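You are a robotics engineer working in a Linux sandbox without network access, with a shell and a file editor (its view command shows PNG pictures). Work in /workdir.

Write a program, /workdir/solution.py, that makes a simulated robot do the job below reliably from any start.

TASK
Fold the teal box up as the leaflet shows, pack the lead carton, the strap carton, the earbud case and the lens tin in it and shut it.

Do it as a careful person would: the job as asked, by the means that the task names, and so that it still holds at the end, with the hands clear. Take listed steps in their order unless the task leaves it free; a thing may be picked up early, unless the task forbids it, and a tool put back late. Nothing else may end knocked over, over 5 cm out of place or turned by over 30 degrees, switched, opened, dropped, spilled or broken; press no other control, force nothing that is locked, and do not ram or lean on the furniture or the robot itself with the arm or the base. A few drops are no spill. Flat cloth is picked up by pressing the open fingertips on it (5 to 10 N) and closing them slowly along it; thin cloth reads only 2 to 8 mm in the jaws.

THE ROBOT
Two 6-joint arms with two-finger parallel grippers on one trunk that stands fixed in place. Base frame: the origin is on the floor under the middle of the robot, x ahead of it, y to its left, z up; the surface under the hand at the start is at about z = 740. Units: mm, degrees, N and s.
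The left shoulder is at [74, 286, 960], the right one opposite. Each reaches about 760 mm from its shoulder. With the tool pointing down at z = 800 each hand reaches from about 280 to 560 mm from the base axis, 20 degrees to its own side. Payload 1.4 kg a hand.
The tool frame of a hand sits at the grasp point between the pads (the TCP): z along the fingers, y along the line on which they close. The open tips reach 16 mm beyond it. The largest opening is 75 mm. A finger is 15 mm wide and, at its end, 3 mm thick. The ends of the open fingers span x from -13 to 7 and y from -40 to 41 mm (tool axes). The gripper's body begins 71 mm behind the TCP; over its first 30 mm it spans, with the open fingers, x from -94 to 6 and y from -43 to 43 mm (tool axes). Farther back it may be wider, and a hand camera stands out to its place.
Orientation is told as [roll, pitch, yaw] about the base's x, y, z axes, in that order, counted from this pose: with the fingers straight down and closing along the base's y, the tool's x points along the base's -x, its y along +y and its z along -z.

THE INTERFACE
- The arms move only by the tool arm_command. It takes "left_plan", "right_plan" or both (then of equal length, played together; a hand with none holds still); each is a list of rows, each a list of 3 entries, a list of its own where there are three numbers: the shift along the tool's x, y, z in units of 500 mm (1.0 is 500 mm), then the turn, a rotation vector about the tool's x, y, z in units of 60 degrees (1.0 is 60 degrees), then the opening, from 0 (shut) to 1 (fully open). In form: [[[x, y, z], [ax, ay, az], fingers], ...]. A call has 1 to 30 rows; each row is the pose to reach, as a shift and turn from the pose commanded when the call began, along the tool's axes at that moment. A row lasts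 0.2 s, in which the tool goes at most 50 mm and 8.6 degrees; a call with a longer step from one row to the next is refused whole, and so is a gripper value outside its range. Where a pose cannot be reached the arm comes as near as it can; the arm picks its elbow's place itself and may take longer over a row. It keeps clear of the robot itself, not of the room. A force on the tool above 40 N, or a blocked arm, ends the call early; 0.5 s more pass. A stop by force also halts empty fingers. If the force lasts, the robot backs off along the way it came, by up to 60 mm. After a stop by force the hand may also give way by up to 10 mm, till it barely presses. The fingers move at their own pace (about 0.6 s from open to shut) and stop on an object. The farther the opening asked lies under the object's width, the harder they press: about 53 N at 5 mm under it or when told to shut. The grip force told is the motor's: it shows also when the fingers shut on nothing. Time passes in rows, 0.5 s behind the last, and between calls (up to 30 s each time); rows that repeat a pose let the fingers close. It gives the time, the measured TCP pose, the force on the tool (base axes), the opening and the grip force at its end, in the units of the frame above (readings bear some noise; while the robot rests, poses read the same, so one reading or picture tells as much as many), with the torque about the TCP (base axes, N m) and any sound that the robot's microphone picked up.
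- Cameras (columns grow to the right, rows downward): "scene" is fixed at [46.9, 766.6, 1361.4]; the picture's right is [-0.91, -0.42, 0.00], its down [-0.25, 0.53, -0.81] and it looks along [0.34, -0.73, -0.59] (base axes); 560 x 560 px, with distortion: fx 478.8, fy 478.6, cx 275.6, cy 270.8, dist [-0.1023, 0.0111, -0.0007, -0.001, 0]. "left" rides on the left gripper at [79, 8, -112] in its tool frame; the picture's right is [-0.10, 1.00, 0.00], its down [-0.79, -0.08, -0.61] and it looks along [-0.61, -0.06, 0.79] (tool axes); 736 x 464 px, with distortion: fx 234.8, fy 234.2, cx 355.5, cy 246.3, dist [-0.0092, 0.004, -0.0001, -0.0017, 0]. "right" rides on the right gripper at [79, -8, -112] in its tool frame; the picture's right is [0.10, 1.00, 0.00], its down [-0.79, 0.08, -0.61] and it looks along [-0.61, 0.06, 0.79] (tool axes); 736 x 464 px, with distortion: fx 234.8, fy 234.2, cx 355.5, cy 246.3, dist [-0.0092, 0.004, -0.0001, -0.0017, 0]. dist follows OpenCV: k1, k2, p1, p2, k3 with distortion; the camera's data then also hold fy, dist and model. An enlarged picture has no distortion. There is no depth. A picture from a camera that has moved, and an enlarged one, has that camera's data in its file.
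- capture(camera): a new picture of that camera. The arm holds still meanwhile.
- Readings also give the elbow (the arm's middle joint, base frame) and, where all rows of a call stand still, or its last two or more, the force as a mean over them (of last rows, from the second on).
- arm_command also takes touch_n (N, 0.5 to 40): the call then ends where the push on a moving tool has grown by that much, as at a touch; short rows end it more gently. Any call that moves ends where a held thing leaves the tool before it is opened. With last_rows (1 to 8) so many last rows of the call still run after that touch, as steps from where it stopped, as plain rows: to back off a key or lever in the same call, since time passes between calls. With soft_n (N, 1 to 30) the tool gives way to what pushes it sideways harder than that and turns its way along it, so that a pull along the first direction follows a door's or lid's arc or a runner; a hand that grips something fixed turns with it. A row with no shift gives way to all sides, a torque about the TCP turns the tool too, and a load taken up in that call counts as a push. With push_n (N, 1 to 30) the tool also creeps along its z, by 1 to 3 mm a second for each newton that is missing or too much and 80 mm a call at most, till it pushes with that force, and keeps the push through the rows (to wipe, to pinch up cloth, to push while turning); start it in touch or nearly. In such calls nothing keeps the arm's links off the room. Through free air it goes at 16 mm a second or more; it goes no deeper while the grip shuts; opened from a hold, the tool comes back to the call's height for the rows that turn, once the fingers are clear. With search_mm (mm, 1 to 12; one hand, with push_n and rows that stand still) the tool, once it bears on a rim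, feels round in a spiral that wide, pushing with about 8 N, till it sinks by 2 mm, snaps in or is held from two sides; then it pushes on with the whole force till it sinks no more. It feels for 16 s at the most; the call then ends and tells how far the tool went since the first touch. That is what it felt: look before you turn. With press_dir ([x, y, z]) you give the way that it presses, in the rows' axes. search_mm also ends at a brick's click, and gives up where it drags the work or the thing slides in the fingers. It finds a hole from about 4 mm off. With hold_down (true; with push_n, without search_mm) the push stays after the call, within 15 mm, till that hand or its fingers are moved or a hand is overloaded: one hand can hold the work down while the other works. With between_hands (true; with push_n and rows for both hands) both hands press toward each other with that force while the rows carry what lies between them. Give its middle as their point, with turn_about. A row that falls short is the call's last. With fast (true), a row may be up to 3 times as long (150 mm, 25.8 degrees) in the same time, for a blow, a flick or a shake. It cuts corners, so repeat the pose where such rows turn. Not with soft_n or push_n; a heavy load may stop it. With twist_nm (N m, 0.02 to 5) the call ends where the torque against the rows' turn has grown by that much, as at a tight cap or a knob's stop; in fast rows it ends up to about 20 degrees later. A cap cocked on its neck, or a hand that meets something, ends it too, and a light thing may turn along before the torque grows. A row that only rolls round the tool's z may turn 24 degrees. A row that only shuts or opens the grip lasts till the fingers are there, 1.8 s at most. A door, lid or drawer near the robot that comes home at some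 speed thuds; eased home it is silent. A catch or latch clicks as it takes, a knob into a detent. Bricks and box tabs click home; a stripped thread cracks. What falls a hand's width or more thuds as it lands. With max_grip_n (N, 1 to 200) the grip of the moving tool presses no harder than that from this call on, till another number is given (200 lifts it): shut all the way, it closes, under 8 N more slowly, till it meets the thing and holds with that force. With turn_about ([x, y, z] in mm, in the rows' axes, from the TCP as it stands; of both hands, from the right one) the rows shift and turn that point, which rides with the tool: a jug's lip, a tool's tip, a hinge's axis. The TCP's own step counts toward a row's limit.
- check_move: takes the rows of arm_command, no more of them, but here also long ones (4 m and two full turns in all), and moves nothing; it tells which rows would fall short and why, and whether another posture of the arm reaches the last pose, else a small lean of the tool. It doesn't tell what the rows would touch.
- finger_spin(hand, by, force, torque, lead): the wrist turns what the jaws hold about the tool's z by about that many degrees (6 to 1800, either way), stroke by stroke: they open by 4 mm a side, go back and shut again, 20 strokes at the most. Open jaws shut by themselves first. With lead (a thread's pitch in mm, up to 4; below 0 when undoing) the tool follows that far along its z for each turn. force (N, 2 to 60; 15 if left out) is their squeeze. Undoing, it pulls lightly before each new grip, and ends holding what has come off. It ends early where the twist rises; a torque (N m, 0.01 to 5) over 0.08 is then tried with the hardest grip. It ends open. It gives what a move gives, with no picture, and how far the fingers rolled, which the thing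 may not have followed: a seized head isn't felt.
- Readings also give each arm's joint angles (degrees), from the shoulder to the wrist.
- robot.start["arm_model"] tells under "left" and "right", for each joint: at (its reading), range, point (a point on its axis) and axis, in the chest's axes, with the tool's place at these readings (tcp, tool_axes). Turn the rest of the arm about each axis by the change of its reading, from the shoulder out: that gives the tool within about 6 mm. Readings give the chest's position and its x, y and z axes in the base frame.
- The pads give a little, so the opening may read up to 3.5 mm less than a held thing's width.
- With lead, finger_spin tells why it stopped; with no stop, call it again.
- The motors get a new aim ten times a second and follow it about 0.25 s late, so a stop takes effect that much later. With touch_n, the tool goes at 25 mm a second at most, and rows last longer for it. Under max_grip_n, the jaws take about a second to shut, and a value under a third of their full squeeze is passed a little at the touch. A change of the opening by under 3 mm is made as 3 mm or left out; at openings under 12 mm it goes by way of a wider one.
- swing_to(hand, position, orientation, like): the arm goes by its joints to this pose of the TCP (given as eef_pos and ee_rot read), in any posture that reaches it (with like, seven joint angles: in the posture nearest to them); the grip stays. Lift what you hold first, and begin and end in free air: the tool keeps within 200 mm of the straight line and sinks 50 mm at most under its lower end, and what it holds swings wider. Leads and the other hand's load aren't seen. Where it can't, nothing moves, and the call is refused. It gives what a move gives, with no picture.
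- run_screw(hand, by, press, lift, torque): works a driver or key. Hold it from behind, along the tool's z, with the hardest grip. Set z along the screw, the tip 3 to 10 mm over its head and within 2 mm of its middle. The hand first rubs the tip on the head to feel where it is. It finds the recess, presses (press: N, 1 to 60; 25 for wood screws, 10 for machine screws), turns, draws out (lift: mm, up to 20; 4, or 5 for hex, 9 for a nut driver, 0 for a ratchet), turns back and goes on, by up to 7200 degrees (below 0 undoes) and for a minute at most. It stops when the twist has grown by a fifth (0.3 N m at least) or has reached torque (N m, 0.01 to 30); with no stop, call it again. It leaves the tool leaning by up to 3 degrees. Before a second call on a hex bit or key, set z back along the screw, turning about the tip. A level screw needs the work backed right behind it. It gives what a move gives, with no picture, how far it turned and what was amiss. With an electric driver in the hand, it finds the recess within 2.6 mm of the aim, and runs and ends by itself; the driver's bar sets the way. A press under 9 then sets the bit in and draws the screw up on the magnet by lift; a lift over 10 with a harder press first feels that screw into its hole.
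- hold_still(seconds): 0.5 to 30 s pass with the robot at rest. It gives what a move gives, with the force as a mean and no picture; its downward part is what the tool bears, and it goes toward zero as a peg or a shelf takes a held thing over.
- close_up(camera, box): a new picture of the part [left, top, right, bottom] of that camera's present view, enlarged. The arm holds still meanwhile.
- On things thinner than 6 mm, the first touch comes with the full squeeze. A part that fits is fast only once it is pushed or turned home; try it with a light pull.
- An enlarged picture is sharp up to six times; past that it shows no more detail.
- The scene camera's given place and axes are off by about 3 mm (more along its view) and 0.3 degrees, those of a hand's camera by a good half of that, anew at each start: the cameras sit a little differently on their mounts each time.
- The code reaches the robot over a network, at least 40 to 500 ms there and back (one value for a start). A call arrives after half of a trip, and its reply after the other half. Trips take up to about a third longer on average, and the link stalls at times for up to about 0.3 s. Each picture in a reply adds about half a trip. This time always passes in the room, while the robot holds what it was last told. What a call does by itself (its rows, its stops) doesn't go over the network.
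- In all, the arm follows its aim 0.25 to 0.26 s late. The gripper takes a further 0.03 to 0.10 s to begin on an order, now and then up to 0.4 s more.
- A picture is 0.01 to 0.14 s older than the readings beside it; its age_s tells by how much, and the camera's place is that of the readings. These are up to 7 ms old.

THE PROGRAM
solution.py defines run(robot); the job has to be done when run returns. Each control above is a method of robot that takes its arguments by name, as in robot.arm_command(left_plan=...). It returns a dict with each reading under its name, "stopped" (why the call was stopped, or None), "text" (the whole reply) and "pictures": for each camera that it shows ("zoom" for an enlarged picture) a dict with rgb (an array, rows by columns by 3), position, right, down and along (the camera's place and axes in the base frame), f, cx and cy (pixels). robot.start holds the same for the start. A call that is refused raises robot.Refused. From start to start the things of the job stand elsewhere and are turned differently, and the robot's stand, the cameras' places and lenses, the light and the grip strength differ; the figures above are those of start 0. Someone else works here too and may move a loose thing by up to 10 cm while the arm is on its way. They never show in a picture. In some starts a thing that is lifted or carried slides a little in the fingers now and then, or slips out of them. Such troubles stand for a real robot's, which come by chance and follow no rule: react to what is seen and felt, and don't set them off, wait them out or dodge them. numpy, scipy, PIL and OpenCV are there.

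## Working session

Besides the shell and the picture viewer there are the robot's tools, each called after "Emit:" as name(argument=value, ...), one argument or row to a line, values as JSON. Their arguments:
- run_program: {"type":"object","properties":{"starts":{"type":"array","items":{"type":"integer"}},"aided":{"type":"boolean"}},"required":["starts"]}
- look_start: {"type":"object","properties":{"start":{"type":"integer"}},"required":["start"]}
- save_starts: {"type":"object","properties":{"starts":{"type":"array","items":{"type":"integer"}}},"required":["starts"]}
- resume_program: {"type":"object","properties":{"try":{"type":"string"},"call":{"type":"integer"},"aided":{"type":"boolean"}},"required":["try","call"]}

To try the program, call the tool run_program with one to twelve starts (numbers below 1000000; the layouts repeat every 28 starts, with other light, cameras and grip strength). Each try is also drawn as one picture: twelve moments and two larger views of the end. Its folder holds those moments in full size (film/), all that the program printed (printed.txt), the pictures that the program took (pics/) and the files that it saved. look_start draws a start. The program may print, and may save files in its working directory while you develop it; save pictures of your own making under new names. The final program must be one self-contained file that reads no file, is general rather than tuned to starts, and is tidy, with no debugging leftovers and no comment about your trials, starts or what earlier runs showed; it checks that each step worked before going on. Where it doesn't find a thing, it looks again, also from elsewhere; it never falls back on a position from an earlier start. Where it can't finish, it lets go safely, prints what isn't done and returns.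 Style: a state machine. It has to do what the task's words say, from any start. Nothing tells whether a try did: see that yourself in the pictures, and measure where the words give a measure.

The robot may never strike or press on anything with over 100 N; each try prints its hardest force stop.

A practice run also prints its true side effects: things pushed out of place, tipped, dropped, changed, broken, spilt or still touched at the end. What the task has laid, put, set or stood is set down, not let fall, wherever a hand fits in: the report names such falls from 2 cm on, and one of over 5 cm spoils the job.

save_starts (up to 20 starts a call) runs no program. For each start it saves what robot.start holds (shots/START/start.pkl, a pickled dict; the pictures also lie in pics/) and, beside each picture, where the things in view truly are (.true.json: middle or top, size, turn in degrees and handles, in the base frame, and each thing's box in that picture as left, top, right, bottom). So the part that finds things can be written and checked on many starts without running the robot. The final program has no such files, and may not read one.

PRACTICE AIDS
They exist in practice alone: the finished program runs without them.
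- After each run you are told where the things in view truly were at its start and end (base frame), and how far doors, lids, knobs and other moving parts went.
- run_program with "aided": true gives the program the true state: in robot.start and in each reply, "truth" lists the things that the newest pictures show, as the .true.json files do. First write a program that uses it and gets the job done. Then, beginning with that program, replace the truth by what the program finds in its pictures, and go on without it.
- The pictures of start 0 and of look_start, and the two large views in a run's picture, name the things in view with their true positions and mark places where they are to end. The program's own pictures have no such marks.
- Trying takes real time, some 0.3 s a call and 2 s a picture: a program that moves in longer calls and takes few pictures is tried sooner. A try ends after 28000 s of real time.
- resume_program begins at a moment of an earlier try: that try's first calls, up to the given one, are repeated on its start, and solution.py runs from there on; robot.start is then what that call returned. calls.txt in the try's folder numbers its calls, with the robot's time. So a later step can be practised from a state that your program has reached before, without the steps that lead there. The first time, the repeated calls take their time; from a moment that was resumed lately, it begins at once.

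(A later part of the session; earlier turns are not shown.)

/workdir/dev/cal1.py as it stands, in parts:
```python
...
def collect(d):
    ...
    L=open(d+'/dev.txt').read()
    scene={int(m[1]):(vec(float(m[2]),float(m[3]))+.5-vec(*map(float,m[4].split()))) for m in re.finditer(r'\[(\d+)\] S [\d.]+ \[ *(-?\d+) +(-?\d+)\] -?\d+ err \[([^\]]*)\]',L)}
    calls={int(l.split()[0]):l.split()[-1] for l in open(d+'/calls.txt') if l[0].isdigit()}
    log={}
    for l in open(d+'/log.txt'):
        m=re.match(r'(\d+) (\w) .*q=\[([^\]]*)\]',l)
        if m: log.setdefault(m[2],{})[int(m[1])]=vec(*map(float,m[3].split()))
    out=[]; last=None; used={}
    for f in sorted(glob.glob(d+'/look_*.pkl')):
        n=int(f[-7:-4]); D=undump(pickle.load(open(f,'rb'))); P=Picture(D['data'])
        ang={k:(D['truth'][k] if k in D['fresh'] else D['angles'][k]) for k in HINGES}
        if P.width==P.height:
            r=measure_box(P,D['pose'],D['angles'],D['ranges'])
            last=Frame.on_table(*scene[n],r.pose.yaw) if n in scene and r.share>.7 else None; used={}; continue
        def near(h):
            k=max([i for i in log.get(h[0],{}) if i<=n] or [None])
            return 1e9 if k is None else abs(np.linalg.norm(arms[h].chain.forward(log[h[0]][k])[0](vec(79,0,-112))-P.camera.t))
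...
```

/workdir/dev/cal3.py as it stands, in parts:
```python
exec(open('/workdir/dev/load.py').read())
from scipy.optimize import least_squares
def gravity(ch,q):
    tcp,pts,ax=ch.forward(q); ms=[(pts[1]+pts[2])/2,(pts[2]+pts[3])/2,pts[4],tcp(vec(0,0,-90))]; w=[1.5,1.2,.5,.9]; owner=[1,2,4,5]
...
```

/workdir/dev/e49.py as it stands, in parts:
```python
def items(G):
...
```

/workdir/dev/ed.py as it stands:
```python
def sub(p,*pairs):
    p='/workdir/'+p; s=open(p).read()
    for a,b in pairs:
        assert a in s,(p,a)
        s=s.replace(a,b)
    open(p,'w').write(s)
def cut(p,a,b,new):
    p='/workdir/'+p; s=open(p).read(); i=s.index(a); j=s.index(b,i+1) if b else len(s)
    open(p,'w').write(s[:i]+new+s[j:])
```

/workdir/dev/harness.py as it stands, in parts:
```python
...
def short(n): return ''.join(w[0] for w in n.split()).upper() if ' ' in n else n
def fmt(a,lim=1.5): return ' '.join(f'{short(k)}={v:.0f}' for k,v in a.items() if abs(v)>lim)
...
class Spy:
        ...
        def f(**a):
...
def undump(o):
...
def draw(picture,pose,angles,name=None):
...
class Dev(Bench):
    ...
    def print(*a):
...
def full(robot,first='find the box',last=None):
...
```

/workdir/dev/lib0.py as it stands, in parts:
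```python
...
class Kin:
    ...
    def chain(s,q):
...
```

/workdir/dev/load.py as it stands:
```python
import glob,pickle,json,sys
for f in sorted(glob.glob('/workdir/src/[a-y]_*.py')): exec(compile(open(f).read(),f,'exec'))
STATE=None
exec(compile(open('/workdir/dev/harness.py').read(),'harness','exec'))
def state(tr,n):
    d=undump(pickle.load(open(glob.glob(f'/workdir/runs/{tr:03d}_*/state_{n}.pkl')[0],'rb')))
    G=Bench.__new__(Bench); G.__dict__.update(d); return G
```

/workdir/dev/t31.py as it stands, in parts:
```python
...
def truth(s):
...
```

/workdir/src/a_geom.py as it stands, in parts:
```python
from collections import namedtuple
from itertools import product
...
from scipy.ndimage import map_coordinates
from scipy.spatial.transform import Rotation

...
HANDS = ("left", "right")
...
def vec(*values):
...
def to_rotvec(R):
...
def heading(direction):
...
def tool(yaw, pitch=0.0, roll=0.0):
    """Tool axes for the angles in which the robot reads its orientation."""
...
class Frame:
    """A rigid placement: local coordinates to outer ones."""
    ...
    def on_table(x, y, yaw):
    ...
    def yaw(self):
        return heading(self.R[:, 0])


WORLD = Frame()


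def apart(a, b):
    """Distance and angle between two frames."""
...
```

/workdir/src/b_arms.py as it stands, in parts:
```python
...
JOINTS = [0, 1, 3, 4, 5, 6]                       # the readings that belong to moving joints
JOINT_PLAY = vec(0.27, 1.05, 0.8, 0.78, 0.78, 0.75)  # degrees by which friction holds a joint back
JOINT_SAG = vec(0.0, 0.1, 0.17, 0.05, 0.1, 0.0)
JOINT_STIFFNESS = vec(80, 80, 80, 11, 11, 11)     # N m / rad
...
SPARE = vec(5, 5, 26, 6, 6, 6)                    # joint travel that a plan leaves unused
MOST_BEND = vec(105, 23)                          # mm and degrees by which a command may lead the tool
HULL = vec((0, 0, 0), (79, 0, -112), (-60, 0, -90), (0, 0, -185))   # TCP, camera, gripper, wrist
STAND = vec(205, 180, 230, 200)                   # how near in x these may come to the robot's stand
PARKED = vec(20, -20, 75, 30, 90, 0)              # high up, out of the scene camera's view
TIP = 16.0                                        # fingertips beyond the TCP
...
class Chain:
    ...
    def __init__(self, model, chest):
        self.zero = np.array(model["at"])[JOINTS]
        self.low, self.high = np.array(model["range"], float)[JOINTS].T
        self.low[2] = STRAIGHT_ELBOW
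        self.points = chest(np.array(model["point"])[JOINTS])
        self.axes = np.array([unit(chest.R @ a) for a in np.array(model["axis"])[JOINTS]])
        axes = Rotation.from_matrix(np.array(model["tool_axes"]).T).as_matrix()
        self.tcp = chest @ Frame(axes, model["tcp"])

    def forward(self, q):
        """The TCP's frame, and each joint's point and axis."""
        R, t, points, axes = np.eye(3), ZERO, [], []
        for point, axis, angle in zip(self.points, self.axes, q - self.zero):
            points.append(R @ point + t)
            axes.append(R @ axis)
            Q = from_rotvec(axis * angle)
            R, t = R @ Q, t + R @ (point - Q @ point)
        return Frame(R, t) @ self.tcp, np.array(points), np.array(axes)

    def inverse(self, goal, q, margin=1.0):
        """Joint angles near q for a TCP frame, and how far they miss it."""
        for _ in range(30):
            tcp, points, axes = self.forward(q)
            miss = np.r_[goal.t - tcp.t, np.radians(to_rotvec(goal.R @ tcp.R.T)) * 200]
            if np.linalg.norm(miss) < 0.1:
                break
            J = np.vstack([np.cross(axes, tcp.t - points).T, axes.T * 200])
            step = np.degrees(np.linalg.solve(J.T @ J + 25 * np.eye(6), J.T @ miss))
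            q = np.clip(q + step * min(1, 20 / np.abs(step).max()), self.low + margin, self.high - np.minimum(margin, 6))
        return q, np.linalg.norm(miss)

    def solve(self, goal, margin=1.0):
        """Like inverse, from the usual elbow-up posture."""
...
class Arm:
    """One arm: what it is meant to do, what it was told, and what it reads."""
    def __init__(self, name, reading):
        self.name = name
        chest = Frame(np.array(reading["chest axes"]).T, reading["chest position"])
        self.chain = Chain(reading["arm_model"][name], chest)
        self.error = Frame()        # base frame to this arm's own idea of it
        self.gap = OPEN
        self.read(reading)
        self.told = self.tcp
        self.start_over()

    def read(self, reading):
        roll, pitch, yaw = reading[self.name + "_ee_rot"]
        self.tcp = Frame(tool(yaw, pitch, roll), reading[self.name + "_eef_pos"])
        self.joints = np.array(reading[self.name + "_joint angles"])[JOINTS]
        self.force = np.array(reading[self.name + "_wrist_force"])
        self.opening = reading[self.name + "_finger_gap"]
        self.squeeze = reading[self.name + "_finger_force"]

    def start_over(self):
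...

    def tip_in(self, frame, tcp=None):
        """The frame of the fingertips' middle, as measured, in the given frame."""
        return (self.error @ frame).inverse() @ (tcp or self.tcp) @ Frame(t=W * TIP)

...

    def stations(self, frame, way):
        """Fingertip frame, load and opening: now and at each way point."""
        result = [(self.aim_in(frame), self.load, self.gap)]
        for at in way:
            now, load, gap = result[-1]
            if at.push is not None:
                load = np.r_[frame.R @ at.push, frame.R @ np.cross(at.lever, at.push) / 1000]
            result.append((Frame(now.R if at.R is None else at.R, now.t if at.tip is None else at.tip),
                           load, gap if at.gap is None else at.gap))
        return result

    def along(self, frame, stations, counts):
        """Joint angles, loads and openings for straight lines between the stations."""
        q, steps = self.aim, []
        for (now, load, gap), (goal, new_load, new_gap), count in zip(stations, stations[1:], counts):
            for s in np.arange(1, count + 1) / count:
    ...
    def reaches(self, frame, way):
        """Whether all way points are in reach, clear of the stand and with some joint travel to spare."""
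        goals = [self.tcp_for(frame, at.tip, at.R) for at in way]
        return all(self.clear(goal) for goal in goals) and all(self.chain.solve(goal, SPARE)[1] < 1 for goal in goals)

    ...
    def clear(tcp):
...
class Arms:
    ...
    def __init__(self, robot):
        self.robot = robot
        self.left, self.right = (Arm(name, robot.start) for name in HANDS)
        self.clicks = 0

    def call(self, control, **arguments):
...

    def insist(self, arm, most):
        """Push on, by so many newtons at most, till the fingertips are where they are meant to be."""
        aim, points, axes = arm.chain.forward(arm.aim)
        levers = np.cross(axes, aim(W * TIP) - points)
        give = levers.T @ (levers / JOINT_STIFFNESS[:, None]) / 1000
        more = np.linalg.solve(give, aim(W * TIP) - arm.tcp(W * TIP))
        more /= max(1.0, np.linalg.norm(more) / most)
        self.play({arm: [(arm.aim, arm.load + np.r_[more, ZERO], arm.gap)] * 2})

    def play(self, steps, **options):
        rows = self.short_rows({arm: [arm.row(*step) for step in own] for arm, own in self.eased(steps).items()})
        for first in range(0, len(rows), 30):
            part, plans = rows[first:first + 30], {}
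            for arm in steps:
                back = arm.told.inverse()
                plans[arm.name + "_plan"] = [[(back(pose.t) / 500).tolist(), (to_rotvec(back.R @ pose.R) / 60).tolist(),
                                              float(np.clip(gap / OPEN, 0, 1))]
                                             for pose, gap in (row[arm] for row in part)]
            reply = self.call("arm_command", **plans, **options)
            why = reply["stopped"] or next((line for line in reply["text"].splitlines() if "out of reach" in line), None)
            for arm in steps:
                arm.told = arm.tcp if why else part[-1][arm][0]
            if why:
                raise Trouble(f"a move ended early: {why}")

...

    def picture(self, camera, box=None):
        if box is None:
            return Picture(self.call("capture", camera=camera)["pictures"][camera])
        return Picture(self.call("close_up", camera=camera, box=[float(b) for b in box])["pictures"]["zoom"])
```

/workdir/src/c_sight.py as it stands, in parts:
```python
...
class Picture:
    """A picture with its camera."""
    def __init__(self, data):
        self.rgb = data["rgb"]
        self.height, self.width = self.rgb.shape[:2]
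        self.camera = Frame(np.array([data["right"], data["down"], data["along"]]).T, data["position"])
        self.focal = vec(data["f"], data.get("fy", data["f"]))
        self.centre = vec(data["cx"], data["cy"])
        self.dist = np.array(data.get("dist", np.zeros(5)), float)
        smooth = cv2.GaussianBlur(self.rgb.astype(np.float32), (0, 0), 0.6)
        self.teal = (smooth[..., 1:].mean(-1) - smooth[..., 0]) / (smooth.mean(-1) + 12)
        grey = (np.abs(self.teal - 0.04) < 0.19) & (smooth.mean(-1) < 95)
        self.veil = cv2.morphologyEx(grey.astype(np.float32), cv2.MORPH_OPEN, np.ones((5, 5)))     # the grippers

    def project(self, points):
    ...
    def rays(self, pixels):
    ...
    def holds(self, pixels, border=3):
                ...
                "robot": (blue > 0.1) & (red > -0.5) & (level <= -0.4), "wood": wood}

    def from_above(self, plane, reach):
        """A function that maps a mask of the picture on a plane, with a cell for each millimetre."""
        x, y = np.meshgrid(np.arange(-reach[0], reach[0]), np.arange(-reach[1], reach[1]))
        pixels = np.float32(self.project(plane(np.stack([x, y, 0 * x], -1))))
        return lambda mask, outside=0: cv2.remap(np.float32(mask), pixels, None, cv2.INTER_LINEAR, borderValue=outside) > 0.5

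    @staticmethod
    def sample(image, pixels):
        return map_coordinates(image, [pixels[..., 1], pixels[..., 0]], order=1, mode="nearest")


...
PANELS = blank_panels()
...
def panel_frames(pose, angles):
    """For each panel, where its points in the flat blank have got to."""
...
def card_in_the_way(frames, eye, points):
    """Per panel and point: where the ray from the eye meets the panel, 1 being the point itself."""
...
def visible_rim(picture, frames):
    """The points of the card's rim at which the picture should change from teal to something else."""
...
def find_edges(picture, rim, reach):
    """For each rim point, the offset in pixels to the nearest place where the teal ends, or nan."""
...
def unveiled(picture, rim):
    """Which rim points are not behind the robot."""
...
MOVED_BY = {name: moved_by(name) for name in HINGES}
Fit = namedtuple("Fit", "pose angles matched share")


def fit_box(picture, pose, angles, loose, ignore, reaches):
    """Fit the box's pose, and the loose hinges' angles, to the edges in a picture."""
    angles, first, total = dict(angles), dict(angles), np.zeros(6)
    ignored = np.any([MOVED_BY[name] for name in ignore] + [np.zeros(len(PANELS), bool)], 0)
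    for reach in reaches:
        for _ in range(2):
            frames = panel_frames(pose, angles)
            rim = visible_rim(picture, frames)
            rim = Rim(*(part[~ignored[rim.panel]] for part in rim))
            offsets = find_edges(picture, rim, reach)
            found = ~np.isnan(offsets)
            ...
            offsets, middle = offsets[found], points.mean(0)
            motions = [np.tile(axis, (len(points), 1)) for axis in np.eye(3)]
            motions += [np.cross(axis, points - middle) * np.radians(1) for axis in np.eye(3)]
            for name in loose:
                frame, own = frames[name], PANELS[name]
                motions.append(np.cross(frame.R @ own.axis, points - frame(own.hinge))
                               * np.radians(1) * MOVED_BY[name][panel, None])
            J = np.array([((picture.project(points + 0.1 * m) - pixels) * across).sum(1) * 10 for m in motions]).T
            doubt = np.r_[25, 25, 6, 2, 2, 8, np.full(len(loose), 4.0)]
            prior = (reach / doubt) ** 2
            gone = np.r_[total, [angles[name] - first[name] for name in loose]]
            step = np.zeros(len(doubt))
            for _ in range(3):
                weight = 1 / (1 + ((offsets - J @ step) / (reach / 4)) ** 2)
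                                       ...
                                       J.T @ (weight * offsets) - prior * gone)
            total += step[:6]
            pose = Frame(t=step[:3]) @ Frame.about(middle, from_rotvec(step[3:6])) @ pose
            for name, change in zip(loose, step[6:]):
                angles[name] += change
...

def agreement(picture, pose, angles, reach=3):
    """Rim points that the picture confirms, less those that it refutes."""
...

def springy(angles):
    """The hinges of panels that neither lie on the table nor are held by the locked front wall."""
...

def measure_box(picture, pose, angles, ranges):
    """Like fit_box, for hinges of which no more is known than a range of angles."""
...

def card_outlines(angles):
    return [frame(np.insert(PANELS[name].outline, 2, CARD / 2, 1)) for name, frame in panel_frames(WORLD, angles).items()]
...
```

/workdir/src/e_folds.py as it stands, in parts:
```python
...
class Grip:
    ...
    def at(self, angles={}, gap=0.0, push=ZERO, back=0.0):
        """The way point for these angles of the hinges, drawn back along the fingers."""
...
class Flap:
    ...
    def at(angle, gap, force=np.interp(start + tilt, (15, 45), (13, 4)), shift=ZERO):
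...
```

View /workdir/tmp/a.png

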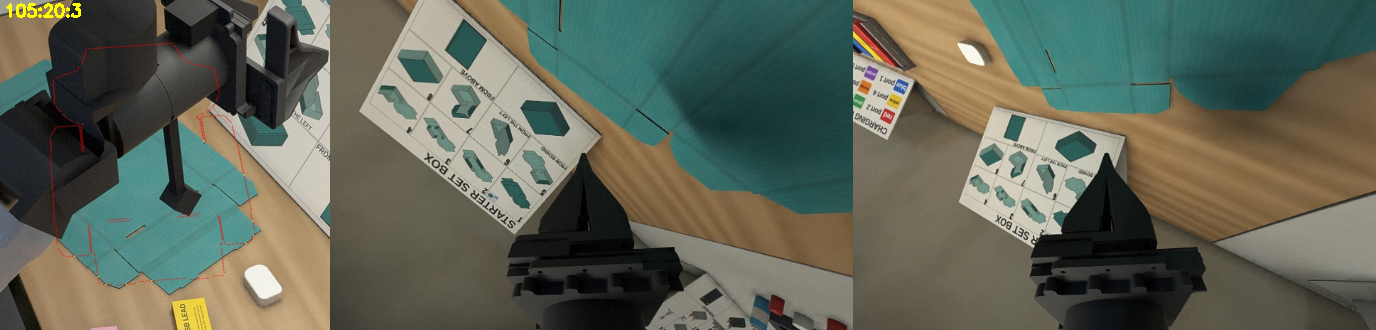

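```bash
cd /workdir; python3 - <<'E'
import pickle,numpy as np
for s in range(28):
    S=pickle.load(open(f'shots/{s}/start.pkl','rb')); P=S['pictures']['scene']; print(s,P['position'].round().astype(int),int(P['f']),end=' | ' if s%4<3 else '\n')
E
```

```text
0 [  47  767 1361] 478 | 1 [ 289  706 1585] 497 | 2 [ 154  939 1814] 695 | 3 [ 290  953 1354] 509
4 [ 113  853 1808] 695 | 5 [  38  642 1631] 447 | 6 [ 349 -741 1402] 565 | 7 [ 224 -618 1668] 480
8 [ 231  709 1599] 617 | 9 [ 351  592 1588] 474 | 10 [-203 1343 1843] 695 | 11 [ 276  630 1688] 570
12 [ 353  678 1587] 533 | 13 [ 180  877 1381] 582 | 14 [ 354  871 1350] 533 | 15 [ -47  880 1863] 695
16 [ 213  927 1372] 568 | 17 [ 375  621 1669] 481 | 18 [ 252  602 1596] 582 | 19 [  79 1287 2084] 695
20 [  30 -747 1929] 695 | 21 [ 126 1075 1598] 636 | 22 [ 164  678 1622] 624 | 23 [ 314  599 1668] 497
24 [ 205 1001 1446] 581 | 25 [ 325  534 1592] 492 | 26 [ -95 1320 1867] 695 | 27 [ 168  548 1661] 503
```

Emit:
save_starts(
  starts=[28,34,35,46,48,56,62,63,76,54],
)

```text
shots/28: start.pkl, pics/000_scene.true.json, pics/000_right.true.json, pics/000_left.true.json
shots/34: start.pkl, pics/000_scene.true.json, pics/000_right.true.json, pics/000_left.true.json
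shots/35: start.pkl, pics/000_scene.true.json, pics/000_right.true.json, pics/000_left.true.json
shots/46: start.pkl, pics/000_scene.true.json, pics/000_right.true.json, pics/000_left.true.json
shots/48: start.pkl, pics/000_scene.true.json, pics/000_right.true.json, pics/000_left.true.json
shots/56: start.pkl, pics/000_scene.true.json, pics/000_right.true.json, pics/000_left.true.json
shots/62: start.pkl, pics/000_scene.true.json, pics/000_right.true.json, pics/000_left.true.json
shots/63: start.pkl, pics/000_scene.true.json, pics/000_right.true.json, pics/000_left.true.json
shots/76: start.pkl, pics/000_scene.true.json, pics/000_right.true.json, pics/000_left.true.json
shots/54: start.pkl, pics/000_scene.true.json, pics/000_right.true.json, pics/000_left.true.json
```

```bash
cd /workdir; python3 - <<'E'
__name__='x'; exec(open('/workdir/dev/t31.py').read())
for s in (0,28,56,6,34,62,7,35,63,18,46,20,48,76,26,54):
    S=pickle.load(open(f'/workdir/shots/{s}/start.pkl','rb')); P=S['pictures']['scene']; T=truth(s); print(s,P['position'].round().astype(int),int(P['f']),np.array(T['teal box']['centre']).astype(int),T['teal box']['yaw'],np.array(T['lens tin']['centre']).astype(int),S['chest position'])
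E
```

```text
0 [  47  767 1361] 478 [411  96 741] 8.0 [ 555 -209  749] [0.1, -0.0, 960.0]
28 [ 110 1055 1614] 690 [411  96 741] 8.0 [ 555 -209  749] [0.0, -0.0, 960.0]
56 [ 243  632 1560] 491 [411  96 741] 8.0 [ 555 -209  749] [0.1, 0.0, 959.9]
6 [ 349 -741 1402] 565 [526  80 741] 18.0 [ 621 -219  749] [0.1, 0.0, 960.1]
34 [ 106  661 1418] 526 [526  80 741] 18.0 [ 621 -219  749] [0.0, -0.1, 960.1]
62 [ 118  507 1578] 457 [526  80 741] 18.0 [ 621 -219  749] [-0.0, -0.1, 959.9]
7 [ 224 -618 1668] 480 [505 202 742] -168.0 [ 412 -215  749] [0.1, -0.1, 960.0]
35 [ 232  773 1334] 486 [505 202 742] -168.0 [ 412 -215  749] [0.1, 0.2, 960.1]
63 [  93 1024 1567] 678 [505 202 742] -168.0 [ 412 -215  749] [-0.0, -0.0, 960.1]
18 [ 252  602 1596] 582 [454 106 742] 170.0 [ 556 -248  749] [-0.1, 0.1, 960.0]
46 [ 366  768 1396] 508 [454 106 742] 170.0 [ 556 -248  749] [-0.1, 0.1, 960.0]
20 [  30 -747 1929] 695 [411 226 741] 19.0 [ 330 -183  749] [0.0, 0.0, 959.9]
48 [ -39  878 1367] 558 [411 226 741] 19.0 [ 330 -183  749] [-0.0, 0.2, 960.2]
76 [ -44  820 1445] 549 [411 226 741] 19.0 [ 330 -183  749] [0.1, -0.1, 960.0]
26 [ -95 1320 1867] 695 [451 101 741] 1.0 [ 497 -198  749] [0.0, 0.1, 960.1]
54 [ 141  767 1410] 480 [451 101 741] 1.0 [ 497 -198  749] [-0.1, 0.1, 959.9]
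```

```bash
cd /workdir; cat > dev/t43.py <<'E'
exec(open('/workdir/dev/load.py').read())
S=pickle.load(open('shots/0/start.pkl','rb')); A=Arm('left',S)
cams=np.array([pickle.load(open(f,'rb'))['pictures']['scene']['position'] for f in sorted(glob.glob('shots/*/start.pkl'))]); cams[:,1]=abs(cams[:,1])
rng=np.random.default_rng(0); cams=np.r_[cams,cams+rng.normal(0,1,cams.shape)*(40,60,60)]
pts=np.array([(x,y,z) for x in range(240,641,50) for y in range(-450,451,50) for z in (760,)],float)
def balls(q):
    tcp,p,_=A.chain.forward(q); segs=[(p[1],p[2],55),(p[2],p[3],55),(p[3],tcp(vec(0,0,-70)),55),(tcp(vec(0,0,-70)),tcp.t,40),(tcp(vec(0,0,-112)),tcp(vec(79,0,-112)),25),(tcp(vec(0,0,-85)),tcp(vec(-70,0,-85)),35)]
    return np.array([(*(a+(b-a)*s),r) for a,b,r in segs for s in np.linspace(0,1,int(np.linalg.norm(b-a)/50)+2)])
D=pts[None]-cams[:,None]; D/=np.linalg.norm(D,axis=2,keepdims=True)
def occl(q):
    B=balls(q); v=B[None,:,:3]-cams[:,None]; al=np.einsum('cpk,cbk->cpb',D,v); d2=(v**2).sum(-1)[:,None]-al**2
    return (d2<B[:,3]**2).any(-1).mean(1),B
if __name__=='__main__':
  o,_=occl(PARKED); print('now',np.percentile(o,[50,75,90,100]).round(2)*100)
  R=[]
  for q in product((-60,-30,0,20,45,70),(-75,-60,-40,-20,0),(35,60,90,120,150),(-40,0,40,80),(90,),(0,)):
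    q=vec(*q); o,B=occl(q)
    if (B[6:,2]-B[6:,3]).min()<930 or (B[:,1]-B[:,3]).min()<10: continue
    R.append((o.mean()+o.max()/4,q,np.percentile(o,[50,75,90,100])*100,A.chain.forward(q)[0].t,B[:,0].min()))
  for lim in (-400,-150,-60):
    for r in sorted((r for r in R if r[4]>lim),key=lambda r:r[0])[:5]: print(lim,r[1],r[2],r[3].round(),round(r[4]))
E
python3 dev/t43.py
```

```text
now [ 0.  7. 18. 38.]
-400 [ 70. -75.  35. -40.  90.   0.] [0.  0.  0.  1.2] [-168.  927. 1262.] -168
-400 [ 70. -75.  35.   0.  90.   0.] [0.  0.  0.  1.2] [-131.  826. 1390.] -131
-400 [-60. -75.  90.   0.  90.   0.] [0.  0.  0.  1.8] [  -2.  192. 1501.] -57
-400 [-60. -60.  60.  40.  90.   0.] [0.  0.  0.  1.8] [  20.  230. 1493.] -74
-400 [-60. -60.  90. -40.  90.   0.] [0.  0.  0.  1.8] [  -8.  182. 1579.] -44
-150 [ 70. -75.  35.   0.  90.   0.] [0.  0.  0.  1.2] [-131.  826. 1390.] -131
-150 [-60. -75.  90.   0.  90.   0.] [0.  0.  0.  1.8] [  -2.  192. 1501.] -57
-150 [-60. -60.  60.  40.  90.   0.] [0.  0.  0.  1.8] [  20.  230. 1493.] -74
-150 [-60. -60.  90. -40.  90.   0.] [0.  0.  0.  1.8] [  -8.  182. 1579.] -44
-150 [-60. -60.  60.  80.  90.   0.] [0.  0.  0.  1.8] [  48.  279. 1335.] -74
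-60 [-60. -75.  90.   0.  90.   0.] [0.  0.  0.  1.8] [  -2.  192. 1501.] -57
-60 [-60. -60.  90. -40.  90.   0.] [0.  0.  0.  1.8] [  -8.  182. 1579.] -44
-60 [-60. -75.  90.  40.  90.   0.] [0.  0.  0.  1.8] [  56.  294. 1382.] -57
-60 [-60. -60.  90.   0.  90.   0.] [0.  0.  0.  4.1] [  70.  317. 1520.] -44
-60 [-60. -75. 120. -40.  90.   0.] [0.  0.  0.  4.7] [  40.  266. 1480.] -57
```

```bash
cd /workdir; cat > tmp/x.py <<'E'
__name__='x'; exec(open('/workdir/dev/t43.py').read())
R=[]
for q in product((-45,-30,-15,0,20),(-60,-50,-40),(60,75,90,110,130),(-40,0,30,60),(90,),(0,)):
    q=vec(*q); o,B=occl(q); R.append((o.mean()+o.max()/4,q,np.percentile(o,[75,90,97,100])*100,A.chain.forward(q)[0].t,A.chain.forward(q)[1][2]))
for q1 in (-45,-30,-15,0,20):
  for q2 in (-60,-50,-40):
    r=min((r for r in R if r[1][0]==q1 and r[1][1]==q2),key=lambda r:r[0]); print(r[1],r[2],r[3].round(),r[4].round())
E
python3 tmp/x.py; python3 - <<'E'
import cv2,numpy as np
ims=[cv2.resize(cv2.imread(f'/workdir/shots/{s}/pics/000_scene.png'),(380,380)) for s in (10,19,20,76)]
cv2.imwrite('/workdir/tmp/a.png',(np.hstack(ims)/255.)**.7*255)
E
```

```text
[-45. -60.  60. -40.  90.   0.] [0.  0.  0.  2.3] [-215.   25. 1549.] [ -87.  152. 1092.]
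[-45. -50.  60. -40.  90.   0.] [0.  0.  0.  3.5] [-139.  101. 1612.] [ -69.  171. 1130.]
[-45. -40.  60. -40.  90.   0.] [0.  0.  0.  5.8] [ -55.  185. 1654.] [ -46.  194. 1162.]
[-30. -60.  60. -40.  90.   0.] [0.  0.  0.  2.3] [-277.  105. 1549.] [-121.  196. 1092.]
[-30. -50.  60. -40.  90.   0.] [0.  0.  0.  2.3] [-183.  160. 1612.] [ -98.  209. 1130.]
[-30. -40.  60. -40.  90.   0.] [0.  0.  0.  5.8] [ -81.  218. 1654.] [ -69.  225. 1162.]
[-15. -60.  60. -40.  90.   0.] [0.  0.  0.  2.3] [-316.  199. 1549.] [-141.  246. 1092.]
[-15. -50.  60. -40.  90.   0.] [0.  0.  0.  2.3] [-211.  227. 1612.] [-116.  253. 1130.]
[-15. -40.  60. -40.  90.   0.] [0.  0.  0.  4.1] [ -98.  258. 1654.] [ -84.  261. 1162.]
[  0. -60.  60. -40.  90.   0.] [0.  0.  0.  2.9] [-329.  300. 1549.] [-148.  300. 1092.]
[  0. -50.  60. -40.  90.   0.] [0.  0.  0.  2.9] [-221.  300. 1612.] [-122.  300. 1130.]
[  0. -40.  60. -40.  90.   0.] [0.  0.  0.  4.1] [-103.  300. 1654.] [ -90.  300. 1162.]
[ 20. -60.  60. -40.  90.   0.] [0.  0.  0.  2.9] [-306.  433. 1549.] [-136.  371. 1092.]
[ 20. -50.  60. -40.  90.   0.] [0.  0.  0.  2.9] [-204.  396. 1612.] [-111.  362. 1130.]
[ 20. -40.  60. -40.  90.   0.] [0.  0.  0.  4.1] [ -93.  356. 1654.] [ -80.  351. 1162.][ WARN:0@0.091] global loadsave.cpp:1063 imwrite_ Unsupported depth image for selected encoder is fallbacked to CV_8U.
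```

View /workdir/tmp/a.png

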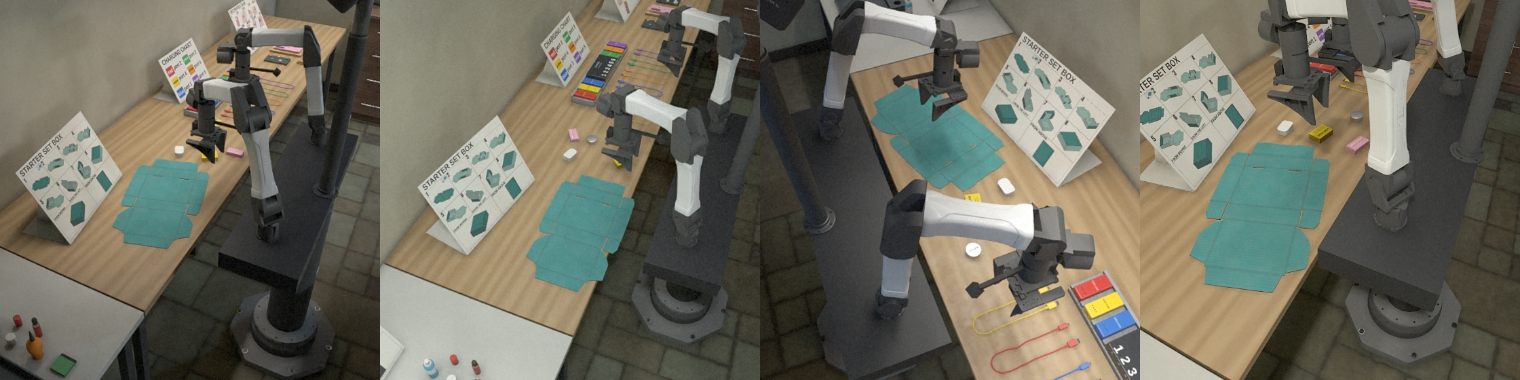

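```bash
cd /workdir; cat > tmp/x.py <<'E'
__name__='x'; exec(open('/workdir/dev/t43.py').read())
for q in ((20,-20,75,30),(10,-45,60,30),(10,-55,60,30),(10,-55,70,10),(10,-60,70,20),(10,-50,55,10),(10,-40,60,-20),(0,-60,75,0)):
    q=vec(*q,90,0); o,B=occl(q); worst=-1e9
    for q0 in ((10,50,65,65,90,0),(20,62,54,87,72,33),(0,45,56,70,90,0),(30,25,100,40,90,0),(15,58,56,50,90,0)):
        for s in np.linspace(0,1,21):
            t=A.chain.forward(vec(*q0)+s*(q-q0))[0].t
            if t[2]<1080: worst=max(worst,t[0]-0.35*(t[2]-740))
    print(q,np.percentile(o,[75,90,97,100])*100,A.chain.forward(q)[0].t.round(),'leaflet',round(worst))
E
python3 tmp/x.py
```

```text
[ 20. -20.  75.  30.  90.   0.] [ 7.2 18.4 27.9 38. ] [ 379.  184. 1375.] leaflet 533
[ 10. -45.  60.  30.  90.   0.] [0.  0.  0.4 3.5] [  99.  293. 1538.] leaflet 533
[ 10. -55.  60.  30.  90.   0.] [0.  0.  0.  2.9] [   0.  311. 1532.] leaflet 533
[ 10. -55.  70.  10.  90.   0.] [0.  0.  0.  2.9] [  11.  309. 1563.] leaflet 534
[ 10. -60.  70.  20.  90.   0.] [0.  0.  0.  2.9] [  -6.  312. 1530.] leaflet 533
[ 10. -50.  55.  10.  90.   0.] [0.  0.  0.  2.9] [ -54.  320. 1600.] leaflet 536
[ 10. -40.  60. -20.  90.   0.] [0.  0.  0.  4.1] [ -17.  314. 1653.] leaflet 545
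[  0. -60.  75.   0.  90.   0.] [0.  0.  0.  2.9] [ -38.  300. 1565.] leaflet 536
```

```bash
cd /workdir; cat > dev/t44.py <<'E'
__name__='x'; exec(open('/workdir/dev/t31.py').read())
S=pickle.load(open('shots/0/start.pkl','rb')); rng=np.random.default_rng(2)
boxes=[Frame.on_table(*truth(s)['teal box']['centre'][:2],truth(s)['teal box']['yaw']) for s in range(28)]
rim=np.concatenate([p.rim[~p.on_crease] for p in PANELS.values()])[::3]
PK=vec(10,-45,60,30,90,0)
for h in HANDS:
    A=Arm(h,S); P=Picture(S['pictures'][h]); mount=A.tcp.inverse()@P.camera; C=[]
    while len(C)<500:
        q=np.round(rng.uniform((-15,0,55,-20,40,-100),(65,55,135,80,140,100))/5)*5; tcp,pts,ax=A.chain.forward(q)
        if not(890<tcp.t[2]<1010) or tcp(HULL)[:,0].max()>490 or not A.clear(Frame(t=-U*25)@tcp) or tcp(HULL)[:,2].min()<880 or abs(tcp.t[1]-100)>280: continue
        P.camera=tcp@mount; n=[]
        for b in boxes:
            px=P.project(b(rim)); n.append((P.holds(px)&~((abs(px[:,0]-355)<130)&(px[:,1]>215))).mean())
        if np.percentile(n,0)<.33: continue
        C.append((q,np.vstack([np.cross(ax,tcp.t-pts).T*np.radians(1)/1.3,ax.T*4]),min(n)))
    # evaluate prediction variance over working postures
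    Wk=[A.chain.forward(vec(*q)) for q in ((23,27,102,36,89,-4),(48,19,123,37,92,-42),(13,48,74,60,87,-47),(-2,29,99,59,69,-109),(14,10,130,41,91,87),(-32,26,135,19,18,-11),(-1,52,144,-79,40,57),(26,28,137,-47,69,60),(34,44,71,59,90,34),(-7,40,106,23,26,7),(33,58,77,67,70,37))]
    Jw=np.vstack([np.vstack([np.cross(ax,t.t-pts).T*np.radians(1),ax.T*2]) for t,pts,ax in Wk])
    def var(idx):
        H=np.eye(6)/4+sum(C[i][1].T@C[i][1] for i in idx); return np.trace(Jw@np.linalg.inv(H)@Jw.T)/len(Wk)
    for N in (5,):
        idx=list(range(N))
        for _ in range(4):
            for k in range(N): idx[k]=min(range(len(C)),key=lambda i:var(idx[:k]+[i]+idx[k+1:])+(i in idx[:k]+idx[k+1:])*9-C[i][2]*.3)
        from itertools import permutations
        order=min(permutations(idx),key=lambda o:sum(np.abs((C[a][0]-C[b][0])/(4,4,4,6,6,7)).max() for a,b in zip(o,o[1:])))
        qs=[PK]+[C[i][0] for i in order]+[PK]; path=np.array([A.chain.forward(a+s*(b-a))[0](HULL) for a,b in zip(qs,qs[1:]) for s in np.linspace(0,1,15)]).reshape(-1,3)
        print(h,N,np.sqrt(var(idx)).round(2),[tuple(C[i][0].astype(int).tolist()) for i in order],[round(C[i][2],2) for i in order],'zmin',path[:,2].min().round(),'x',path[path[:,2]<1080][:,0].max().round(),path[path[:,2]<1000][:,0].min().round())
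E
python3 dev/t44.py
```

```text
left 5 1.09 [(50, 20, 105, 15, 115, 100), (35, 35, 60, 65, 85, 75), (-10, 10, 105, 60, 50, 35), (-15, 5, 105, 55, 70, -10), (45, 5, 130, 50, 125, -75)] [np.float64(0.5), np.float64(0.58), np.float64(0.51), np.float64(0.59), np.float64(0.6)] zmin 901.0 x 468.0 259.0
right 5 1.09 [(55, 25, 95, 30, 115, 20), (10, 5, 125, 15, 60, -15), (10, 20, 100, 30, 55, -40), (5, 25, 95, 40, 50, -20), (-5, 20, 125, 70, 40, 35)] [np.float64(0.64), np.float64(0.86), np.float64(0.82), np.float64(0.79), np.float64(0.74)] zmin 897.0 x 486.0 245.0
```

```bash
cd /workdir; cp -r src tmp/src_104; python3 - <<'E'
exec(open('/workdir/dev/ed.py').read())
sub('src/a_geom.py',("from collections import namedtuple","from collections import Counter, namedtuple"),
("from scipy.spatial","from scipy.optimize import least_squares\nfrom scipy.spatial"),
("""        return heading(self.R[:, 0])
""","""        return heading(self.R[:, 0])

    def laid_flat(self):
        return Frame.on_table(*self.t[:2], self.yaw)
"""))
p='src/b_arms.py'
sub(p,("PARKED = vec(20, -20, 75, 30, 90, 0)              #","PARKED = vec(10, -45, 60, 30, 90, 0)              #"),
("""        self.zero = np.array(model["at"])[JOINTS]
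""","""        self.zero = np.array(model["at"])[JOINTS]
        self.offsets = np.zeros(6)      # by which the joints truly stand beyond their readings
"""),
("q - self.zero):","q + self.offsets - self.zero):"),
("""    def inverse(self, goal, q, margin=1.0):""","""    def as_read(self, q):
        \"\"\"The TCP's frame as the robot itself reckons it.\"\"\"
        return self.forward(q - self.offsets)[0]

    def bend(self, q, load):
        \"\"\"By how much the command has to lead the joints, for the fingertips to exert a load.\"\"\"
        tcp, points, axes = self.forward(q)
        torque = np.cross(axes, (tcp(W * TIP) - points) / 1000) @ load[:3] + axes @ load[3:]
        bend = np.degrees(torque / JOINT_STIFFNESS)
        return bend / max(1.0, *(apart(tcp, self.forward(q + bend)[0]) / MOST_BEND))

    def inverse(self, goal, q, margin=1.0):"""),
("""        self.error = Frame()        # base frame to this arm's own idea of it
""",""),
("""        self.told = self.tcp
        self.start_over()""","""        self.told = self.reading
        self.start_over()"""),
("""        self.tcp = Frame(tool(yaw, pitch, roll), reading[self.name + "_eef_pos"])
        self.joints = np.array(reading[self.name + "_joint angles"])[JOINTS]
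""","""        self.reading = Frame(tool(yaw, pitch, roll), reading[self.name + "_eef_pos"])
        self.joints = np.array(reading[self.name + "_joint angles"])[JOINTS]
"""),
("arm.told = arm.tcp if why","arm.told = arm.reading if why"),
("        self.clicks = 0\n","        self.scene_correction = WORLD\n        self.clicks = 0\n"))
cut(p,"    def tip_in(self","    def stations(",'''    def correction(self):
        """What turns a pose that the robot tells for this hand into the true one."""
        return self.chain.forward(self.joints)[0] @ self.chain.as_read(self.joints).inverse()

    def tip_in(self, frame):
        """The frame of the fingertips' middle, as measured, in the given frame."""
        return frame.inverse() @ self.correction() @ self.reading @ Frame(t=W * TIP)

    def aim_in(self, frame):
        return frame.inverse() @ self.chain.forward(self.aim)[0] @ Frame(t=W * TIP)

    @staticmethod
    def tcp_for(frame, tip, R):
        return frame @ Frame(R, tip - TIP * R[:, 2])

    @staticmethod
    def load_for(frame, at):
        return np.r_[frame.R @ at.push, frame.R @ np.cross(at.lever, at.push) / 1000]

    def row(self, q, load, gap):
        """The pose to tell so that the soft, sticky joints come to q and exert the load."""
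        self.sense = np.clip(self.sense + (q - self.aim) / 0.12, -1, 1)
        self.aim, self.load, self.gap = q, load, gap
        told = q + JOINT_PLAY * self.sense - JOINT_SAG + self.trim + self.chain.bend(q, load)
        return self.chain.as_read(np.clip(told, self.chain.low + 0.5, self.chain.high - 0.5)), gap

''')
sub(p,("                load = np.r_[frame.R @ at.push, frame.R @ np.cross(at.lever, at.push) / 1000]","                load = self.load_for(frame, at)"))
cut(p,"        goals = [self.tcp_for(frame, at.tip","    @staticmethod\n    def clear",'''        for at in way:
            goal = self.tcp_for(frame, at.tip, at.R)
            if not self.clear(goal):
                return False
            q, miss = self.chain.solve(goal, SPARE)
            if at.push is not None:
                goal = self.chain.forward(q + self.chain.bend(q, self.load_for(frame, at)))[0]
            if miss > 1 or not self.clear(goal):
                return False
        return True

''')
cut(p,"    def insist(","    def play(","")
cut(p,"    def picture(self",None,'''    def picture(self, camera, box=None):
        if box is None:
            picture = Picture(self.call("capture", camera=camera)["pictures"][camera])
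        else:
            picture = Picture(self.call("close_up", camera=camera, box=[float(b) for b in box])["pictures"]["zoom"])
        picture.camera = (getattr(self, camera).correction() if camera in HANDS else self.scene_correction) @ picture.camera
        return picture
''')
p='src/c_sight.py'
sub(p,("def fit_box(picture, pose, angles, loose, ignore, reaches):","def fit_box(picture, guess, doubt, pose, angles, loose, ignore, reaches):"),
('''"""Fit the box's pose, and the loose hinges' angles, to the edges in a picture."""
    angles, first, total = dict(angles), dict(angles), np.zeros(6)''','''"""Fit the box's pose, within some doubt of a guess, and the loose hinges' angles to the edges in a picture."""
    angles, first = dict(angles), dict(angles)'''),
("""            doubt = np.r_[25, 25, 6, 2, 2, 8, np.full(len(loose), 4.0)]
            prior = (reach / doubt) ** 2
            gone = np.r_[total, [angles[name] - first[name] for name in loose]]
            step = np.zeros(len(doubt))
""","""            prior = (reach / np.r_[doubt, np.full(len(loose), 4.0)]) ** 2
            gone = np.r_[middle - guess(pose.inverse()(middle)), to_rotvec(pose.R @ guess.R.T),
                         [angles[name] - first[name] for name in loose]]
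            step = np.zeros(len(prior))
"""),("            total += step[:6]\n",""),
('''Fit = namedtuple("Fit", "pose angles matched share")
''','''Fit = namedtuple("Fit", "pose angles matched share")
ROUGH = (25, 25, 6, 2, 2, 8)            # doubts about the box's pose, in mm and degrees
ON_TABLE = (15, 15, 2, 0.7, 0.7, 6)
'''),
("""        self.veil = cv2""","""        self.veil = cv2"""))
cut(p,"def agreement(","def springy(",'''def spot_checks(picture):
    """Points on rays through a coarse grid of pixels, and how much it counts that card lies on each."""
    pixels = np.stack(np.meshgrid(np.arange(4, picture.width, 8), np.arange(4, picture.height, 8)), -1).reshape(-1, 2)
    weights = np.where(picture.sample(picture.teal, pixels) > 0.25, 0.5, -0.25 * (1 - picture.sample(picture.veil, pixels)))
    return picture.camera.t + picture.rays(pixels) * 100, weights


def agreement(picture, spots, pose, angles, reach):
    """Points of the card's rim and area that the picture confirms, less those that it refutes."""
    frames = panel_frames(pose, angles)
    rim = visible_rim(picture, frames)
    closeness = np.nan_to_num(1 - (find_edges(picture, rim, reach) / (reach + 1)) ** 2)
    covered = np.isfinite(card_in_the_way(frames, picture.camera.t, spots[0])).any(0)
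    return closeness.sum() - 0.5 * ((closeness == 0) & unveiled(picture, rim)).sum() + spots[1] @ covered


''')
cut(p,"def measure_box(","def card_outlines(",'''def measure_box(picture, guess, angles, ranges, doubt=ON_TABLE):
    """Like fit_box, for hinges of which no more is known than a range of angles."""
    loose = [name for name in springy(angles) if name not in ranges]
    pose = fit_box(picture, guess, doubt, guess, angles, [], ranges, (24, 16)).pose
    pose, angles, *_ = fit_box(picture, guess, doubt, pose, angles, loose, ranges, (12, 8, 5, 3))
    expected, spots = dict(angles), spot_checks(picture)

    def best(names, step, reach):
        def merit(values):
            trial = dict(zip(names, values))
            return (agreement(picture, spots, pose, {**angles, **trial}, reach)
                    - 0.03 * sum(abs(trial[name] - expected[name]) for name in names))
        return zip(names, max(product(*(np.arange(ranges[n][0], ranges[n][1] + 1, step) for n in names)), key=merit))

    for first, second in zip(ranges, list(ranges)[1:]):
        if MOVED_BY[first][list(PANELS).index(second)] and min(np.ptp(ranges[first]), np.ptp(ranges[second])) > 25:
            angles.update(best((first, second), 5.0, 6))
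            angles = fit_box(picture, guess, doubt, pose, angles, [first, second], [], (6, 4)).angles
    for name in ranges:
        angles.update(best((name,), 2.0, 3))
    return fit_box(picture, guess, doubt, pose, angles, loose + list(ranges), [], (4, 3, 2))


''')
E
cat > dev/bench_looks.py <<'E'
"""python3 dev/bench_looks.py 'runs/103*' [-v] [-d] [-r (only with ranges)]"""
exec(open('/workdir/dev/load.py').read())
import time
from multiprocessing import Pool
def one(f):
    d=undump(pickle.load(open(f,'rb')))
    if '-r' in sys.argv and not d['ranges']: return
    P=Picture(d['data']); t=time.time()
    if 'camera' in d: P.camera=d['camera']
    r=measure_box(P,d['pose'],d['angles'],d['ranges'],d.get('doubt',ROUGH)); t=time.time()-t
    if '-d' in sys.argv: draw(P,r.pose,r.angles,f.replace('look_','fit_').replace('.pkl','.jpg'))
    T=d['truth']; F=d.get('fresh',T); known=[k for k in F if abs(T[k])>1e-9]
    return dict(f=f,share=r.share,n=r.matched,t=t,all={k:r.angles[k] for k in d['ranges']},rng={k:(r.angles[k],T[k]) for k in d['ranges'] if k in known},
        soft={k:(d['angles'][k]-T[k],r.angles[k]-T[k]) for k in known if k not in d['ranges'] and abs(r.angles[k]-d['angles'][k])>1e-6},pose=r.pose,scene=P.width==P.height)
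fs=sorted(f for g in sys.argv[1].split(',') for f in glob.glob(g+'/look_*.pkl'))
with Pool(2) as p: R=[r for r in p.map(one,fs,1) if r]
H=[r for r in R if not r['scene']]; S=[r for r in R if r['scene']]
for nm,X in(('hand',H),('scene',S)):
    sh=np.array([r['share'] for r in X] or [0]); e=np.array([abs(a-b) for r in X for a,b in r['rng'].values()] or [0]); so=np.abs([v for r in X for v in r['soft'].values()] or [(0,0)])
    print(nm,len(X),'share',np.percentile(sh,[2,10,25,50]).round(2).tolist(),'ranged',len(e),np.percentile(e,[50,75,90,97]).round(1),'soft',np.percentile(so[:,0],[50,90,98]).round(1),'->',np.percentile(so[:,1],[50,90,98]).round(1),'t',np.mean([r['t'] for r in X] or [0]).round(2))
if '-v' in sys.argv:
  for r in R:
    bad={short(k):(round(a),round(b)) for k,(a,b) in r['rng'].items() if abs(a-b)>8}; worse={short(k):(round(a),round(b)) for k,(a,b) in r['soft'].items() if abs(b)>9 and abs(b)>abs(a)+3}
    if bad or worse or r['share']<.55 or ('-s' in sys.argv and r['scene']): print(r['f'][5:].replace('_start',':').replace('/look_',':')[:-4],'S' if r['scene'] else 'h',r['n'],round(r['share'],2),fmt(r['all'],-1),bad or '','worse' if worse else '',worse or '')
E
time python3 dev/bench_looks.py 'runs/104*' -v -r -s | cut -c1-130
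```

```text
hand 135 share [0.37, 0.61, 0.75, 0.84] ranged 153 [ 3.3  6.9 18.4 53.4] soft [ 1.3  4.8 26.3] -> [ 1.3  4.2 26.4] t 0.92
scene 37 share [0.26, 0.58, 0.79, 0.86] ranged 1 [0. 0. 0. 0.] soft [0. 0. 0.] -> [0. 0. 0.] t 7.66
104:0:079 h 175 0.78 LS=97 LFE=10 LBE=-20 {'LS': (97, 86), 'LFE': (10, -8), 'LBE': (-20, -9)}  
104:0:181 h 300 0.82 LFE=-8 {'LFE': (-8, 88)}  
104:0:185 h 214 0.73 LFE=16 {'LFE': (16, 88)}  
104:0:198 S 429 0.92 LFE=93 RFE=-10   
104:0:280 h 182 0.71 LS=111 {'LS': (111, 86)}  
104:0:346 h 152 0.76 front=38 inner=43 {'inner': (43, 31)}  
104:0:391 h 53 0.46 back=29   
104:0:402 S 364 0.82 back=32 lid=-1   
104:0:436 h 57 0.35 back=33 lid=5 LW=64 {'LW': (64, 78)}  
104:0:441 h 35 0.27 back=34 lid=-3   
104:0:453 S 177 0.54 back=29 lid=8 RW=2   
104:0:478 S 238 0.63 back=30 lid=0 RW=2   
104:0:503 S 217 0.61 back=33 lid=-1 RW=-2   
104:0:529 S 344 0.7 back=23 flap=67   
104:0:664 h 20 0.15 lid=45 flap=30 {'lid': (45, 2)}  
104:0:675 S 54 0.19 back=90 lid=88 flap=28   
104:0:694 h 32 0.38 back=47   
104:0:703 S 269 0.84 back=41 lid=1 flap=63   
104:0:708 h 91 0.56 back=83 {'back': (83, 23)}  
104:0:722 S 112 0.3 back=29 lid=95 flap=78   
104:0:736 S 108 0.29 back=23 lid=97 flap=79   
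104:1:082 S 384 0.93 LS=16 LFE=0 LBE=1   
104:1:101 h 211 0.93 LS=92 LFE=0 LBE=-19 {'LFE': (0, -14)}  
104:1:144 S 358 0.85 RS=12 RFE=3 RBE=3   
104:1:213 h 288 0.81 LFE=-4 {'LFE': (-4, 88)}  
104:1:217 h 257 0.81 LFE=12 {'LFE': (12, 88)}  
104:1:229 S 411 0.91 LFE=86 RFE=-16   
104:1:266 h 143 0.85 LBE=7 {'LBE': (7, -14)}  
104:1:276 h 271 0.84 LBE=98 {'LBE': (98, 88)}  
104:1:280 h 129 0.7 RBE=4 {'RBE': (4, -16)}  
104:1:293 S 324 0.74 LBE=95 RBE=-13   
104:1:310 S 379 0.9 LBE=94 RBE=-14   
104:1:327 S 382 0.9 LBE=94 RBE=-14   
104:1:344 S 378 0.89 LBE=94 RBE=-14   
104:21:096 S 442 0.99 LS=12 LFE=1 LBE=2   
104:21:116 S 444 0.98 LS=10 LFE=1 LBE=2   
104:21:139 S 453 1.0 LS=10 LFE=2 LBE=2   
104:21:160 S 449 0.99 LS=10 LFE=2 LBE=2   
104:26:091 h 196 0.85 LS=90 LFE=0 LBE=-16 {'LFE': (0, -15)}  
104:26:140 S 310 0.9 RS=71 RFE=-1 RBE=0   
104:26:172 h 185 0.71 RS=88 RFE=-9 RBE=-1 {'RBE': (-1, -10)}  
104:26:265 h 141 0.83 LBE=1 {'LBE': (1, -15)}  
104:26:279 h 119 0.76 RBE=4 {'RBE': (4, -10)}  
104:26:288 h 107 0.86 RBE=-8 {'RBE': (-8, 2)}  
104:26:292 h 103 0.88 RBE=-6 {'RBE': (-6, 2)}  
104:26:301 h 140 0.81 RBE=54 {'RBE': (54, 7)}  
104:26:305 h 183 0.85 RBE=54 {'RBE': (54, 7)}  
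104:26:318 S 415 0.96 LBE=91 RBE=5   
104:26:458 h 55 0.53 back=30   
104:26:469 S 343 0.81 back=30 lid=-1   
104:26:503 h 116 0.67 back=44 lid=-5 LW=60 {'LW': (60, 87)}  
104:26:520 S 216 0.79 back=44 lid=-3 RW=0   
104:26:542 h 162 0.94 back=35 lid=-0 RW=96 {'RW': (96, 87)}  
104:26:562 S 259 0.92 back=38 flap=53   
104:26:728 S 248 0.82 lid=88   
104:4:273 S 370 0.79 LFE=84 RFE=-5   
104:4:285 h 137 0.49 RFE=-9   
104:4:310 h 143 0.92 LBE=7 {'LBE': (7, -41)}  
104:4:343 h 146 0.86 LS=99 {'LS': (99, 90)}  
104:4:413 S 407 0.89 front=0 inner=16   
104:4:448 h 174 0.68 front=41 inner=43 {'inner': (43, 32)}  
104:4:469 S 424 0.87 front=53 inner=100   
104:4:497 S 413 0.87 front=50 inner=95   
104:4:540 S 387 0.86 front=53 inner=100   
104:4:581 S 418 0.88 front=53 inner=103   
104:6:090 h 174 0.85 LS=92 LFE=4 LBE=-19 {'LFE': (4, -10), 'LBE': (-19, -10)}  
104:6:172 h 131 0.68 LFE=-34 {'LFE': (-34, -10)}  
104:6:184 S 262 0.86 LFE=-11 RFE=-5   
104:6:197 h 121 0.77 LFE=-28 {'LFE': (-28, -10)}  
104:6:209 S 262 0.86 LFE=-10 RFE=-5   
104:6:222 h 136 0.75 LFE=-27 {'LFE': (-27, -10)}  
104:6:234 S 262 0.84 LFE=-10 RFE=-5   
104:6:247 h 133 0.76 LFE=-31 {'LFE': (-31, -10)}  
104:6:259 S 268 0.87 LFE=-11 RFE=-5   
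104:6:272 h 121 0.76 LFE=-21 {'LFE': (-21, -10)}  
real	3m28.354s
user	6m48.599s
sys	0m0.964s
```

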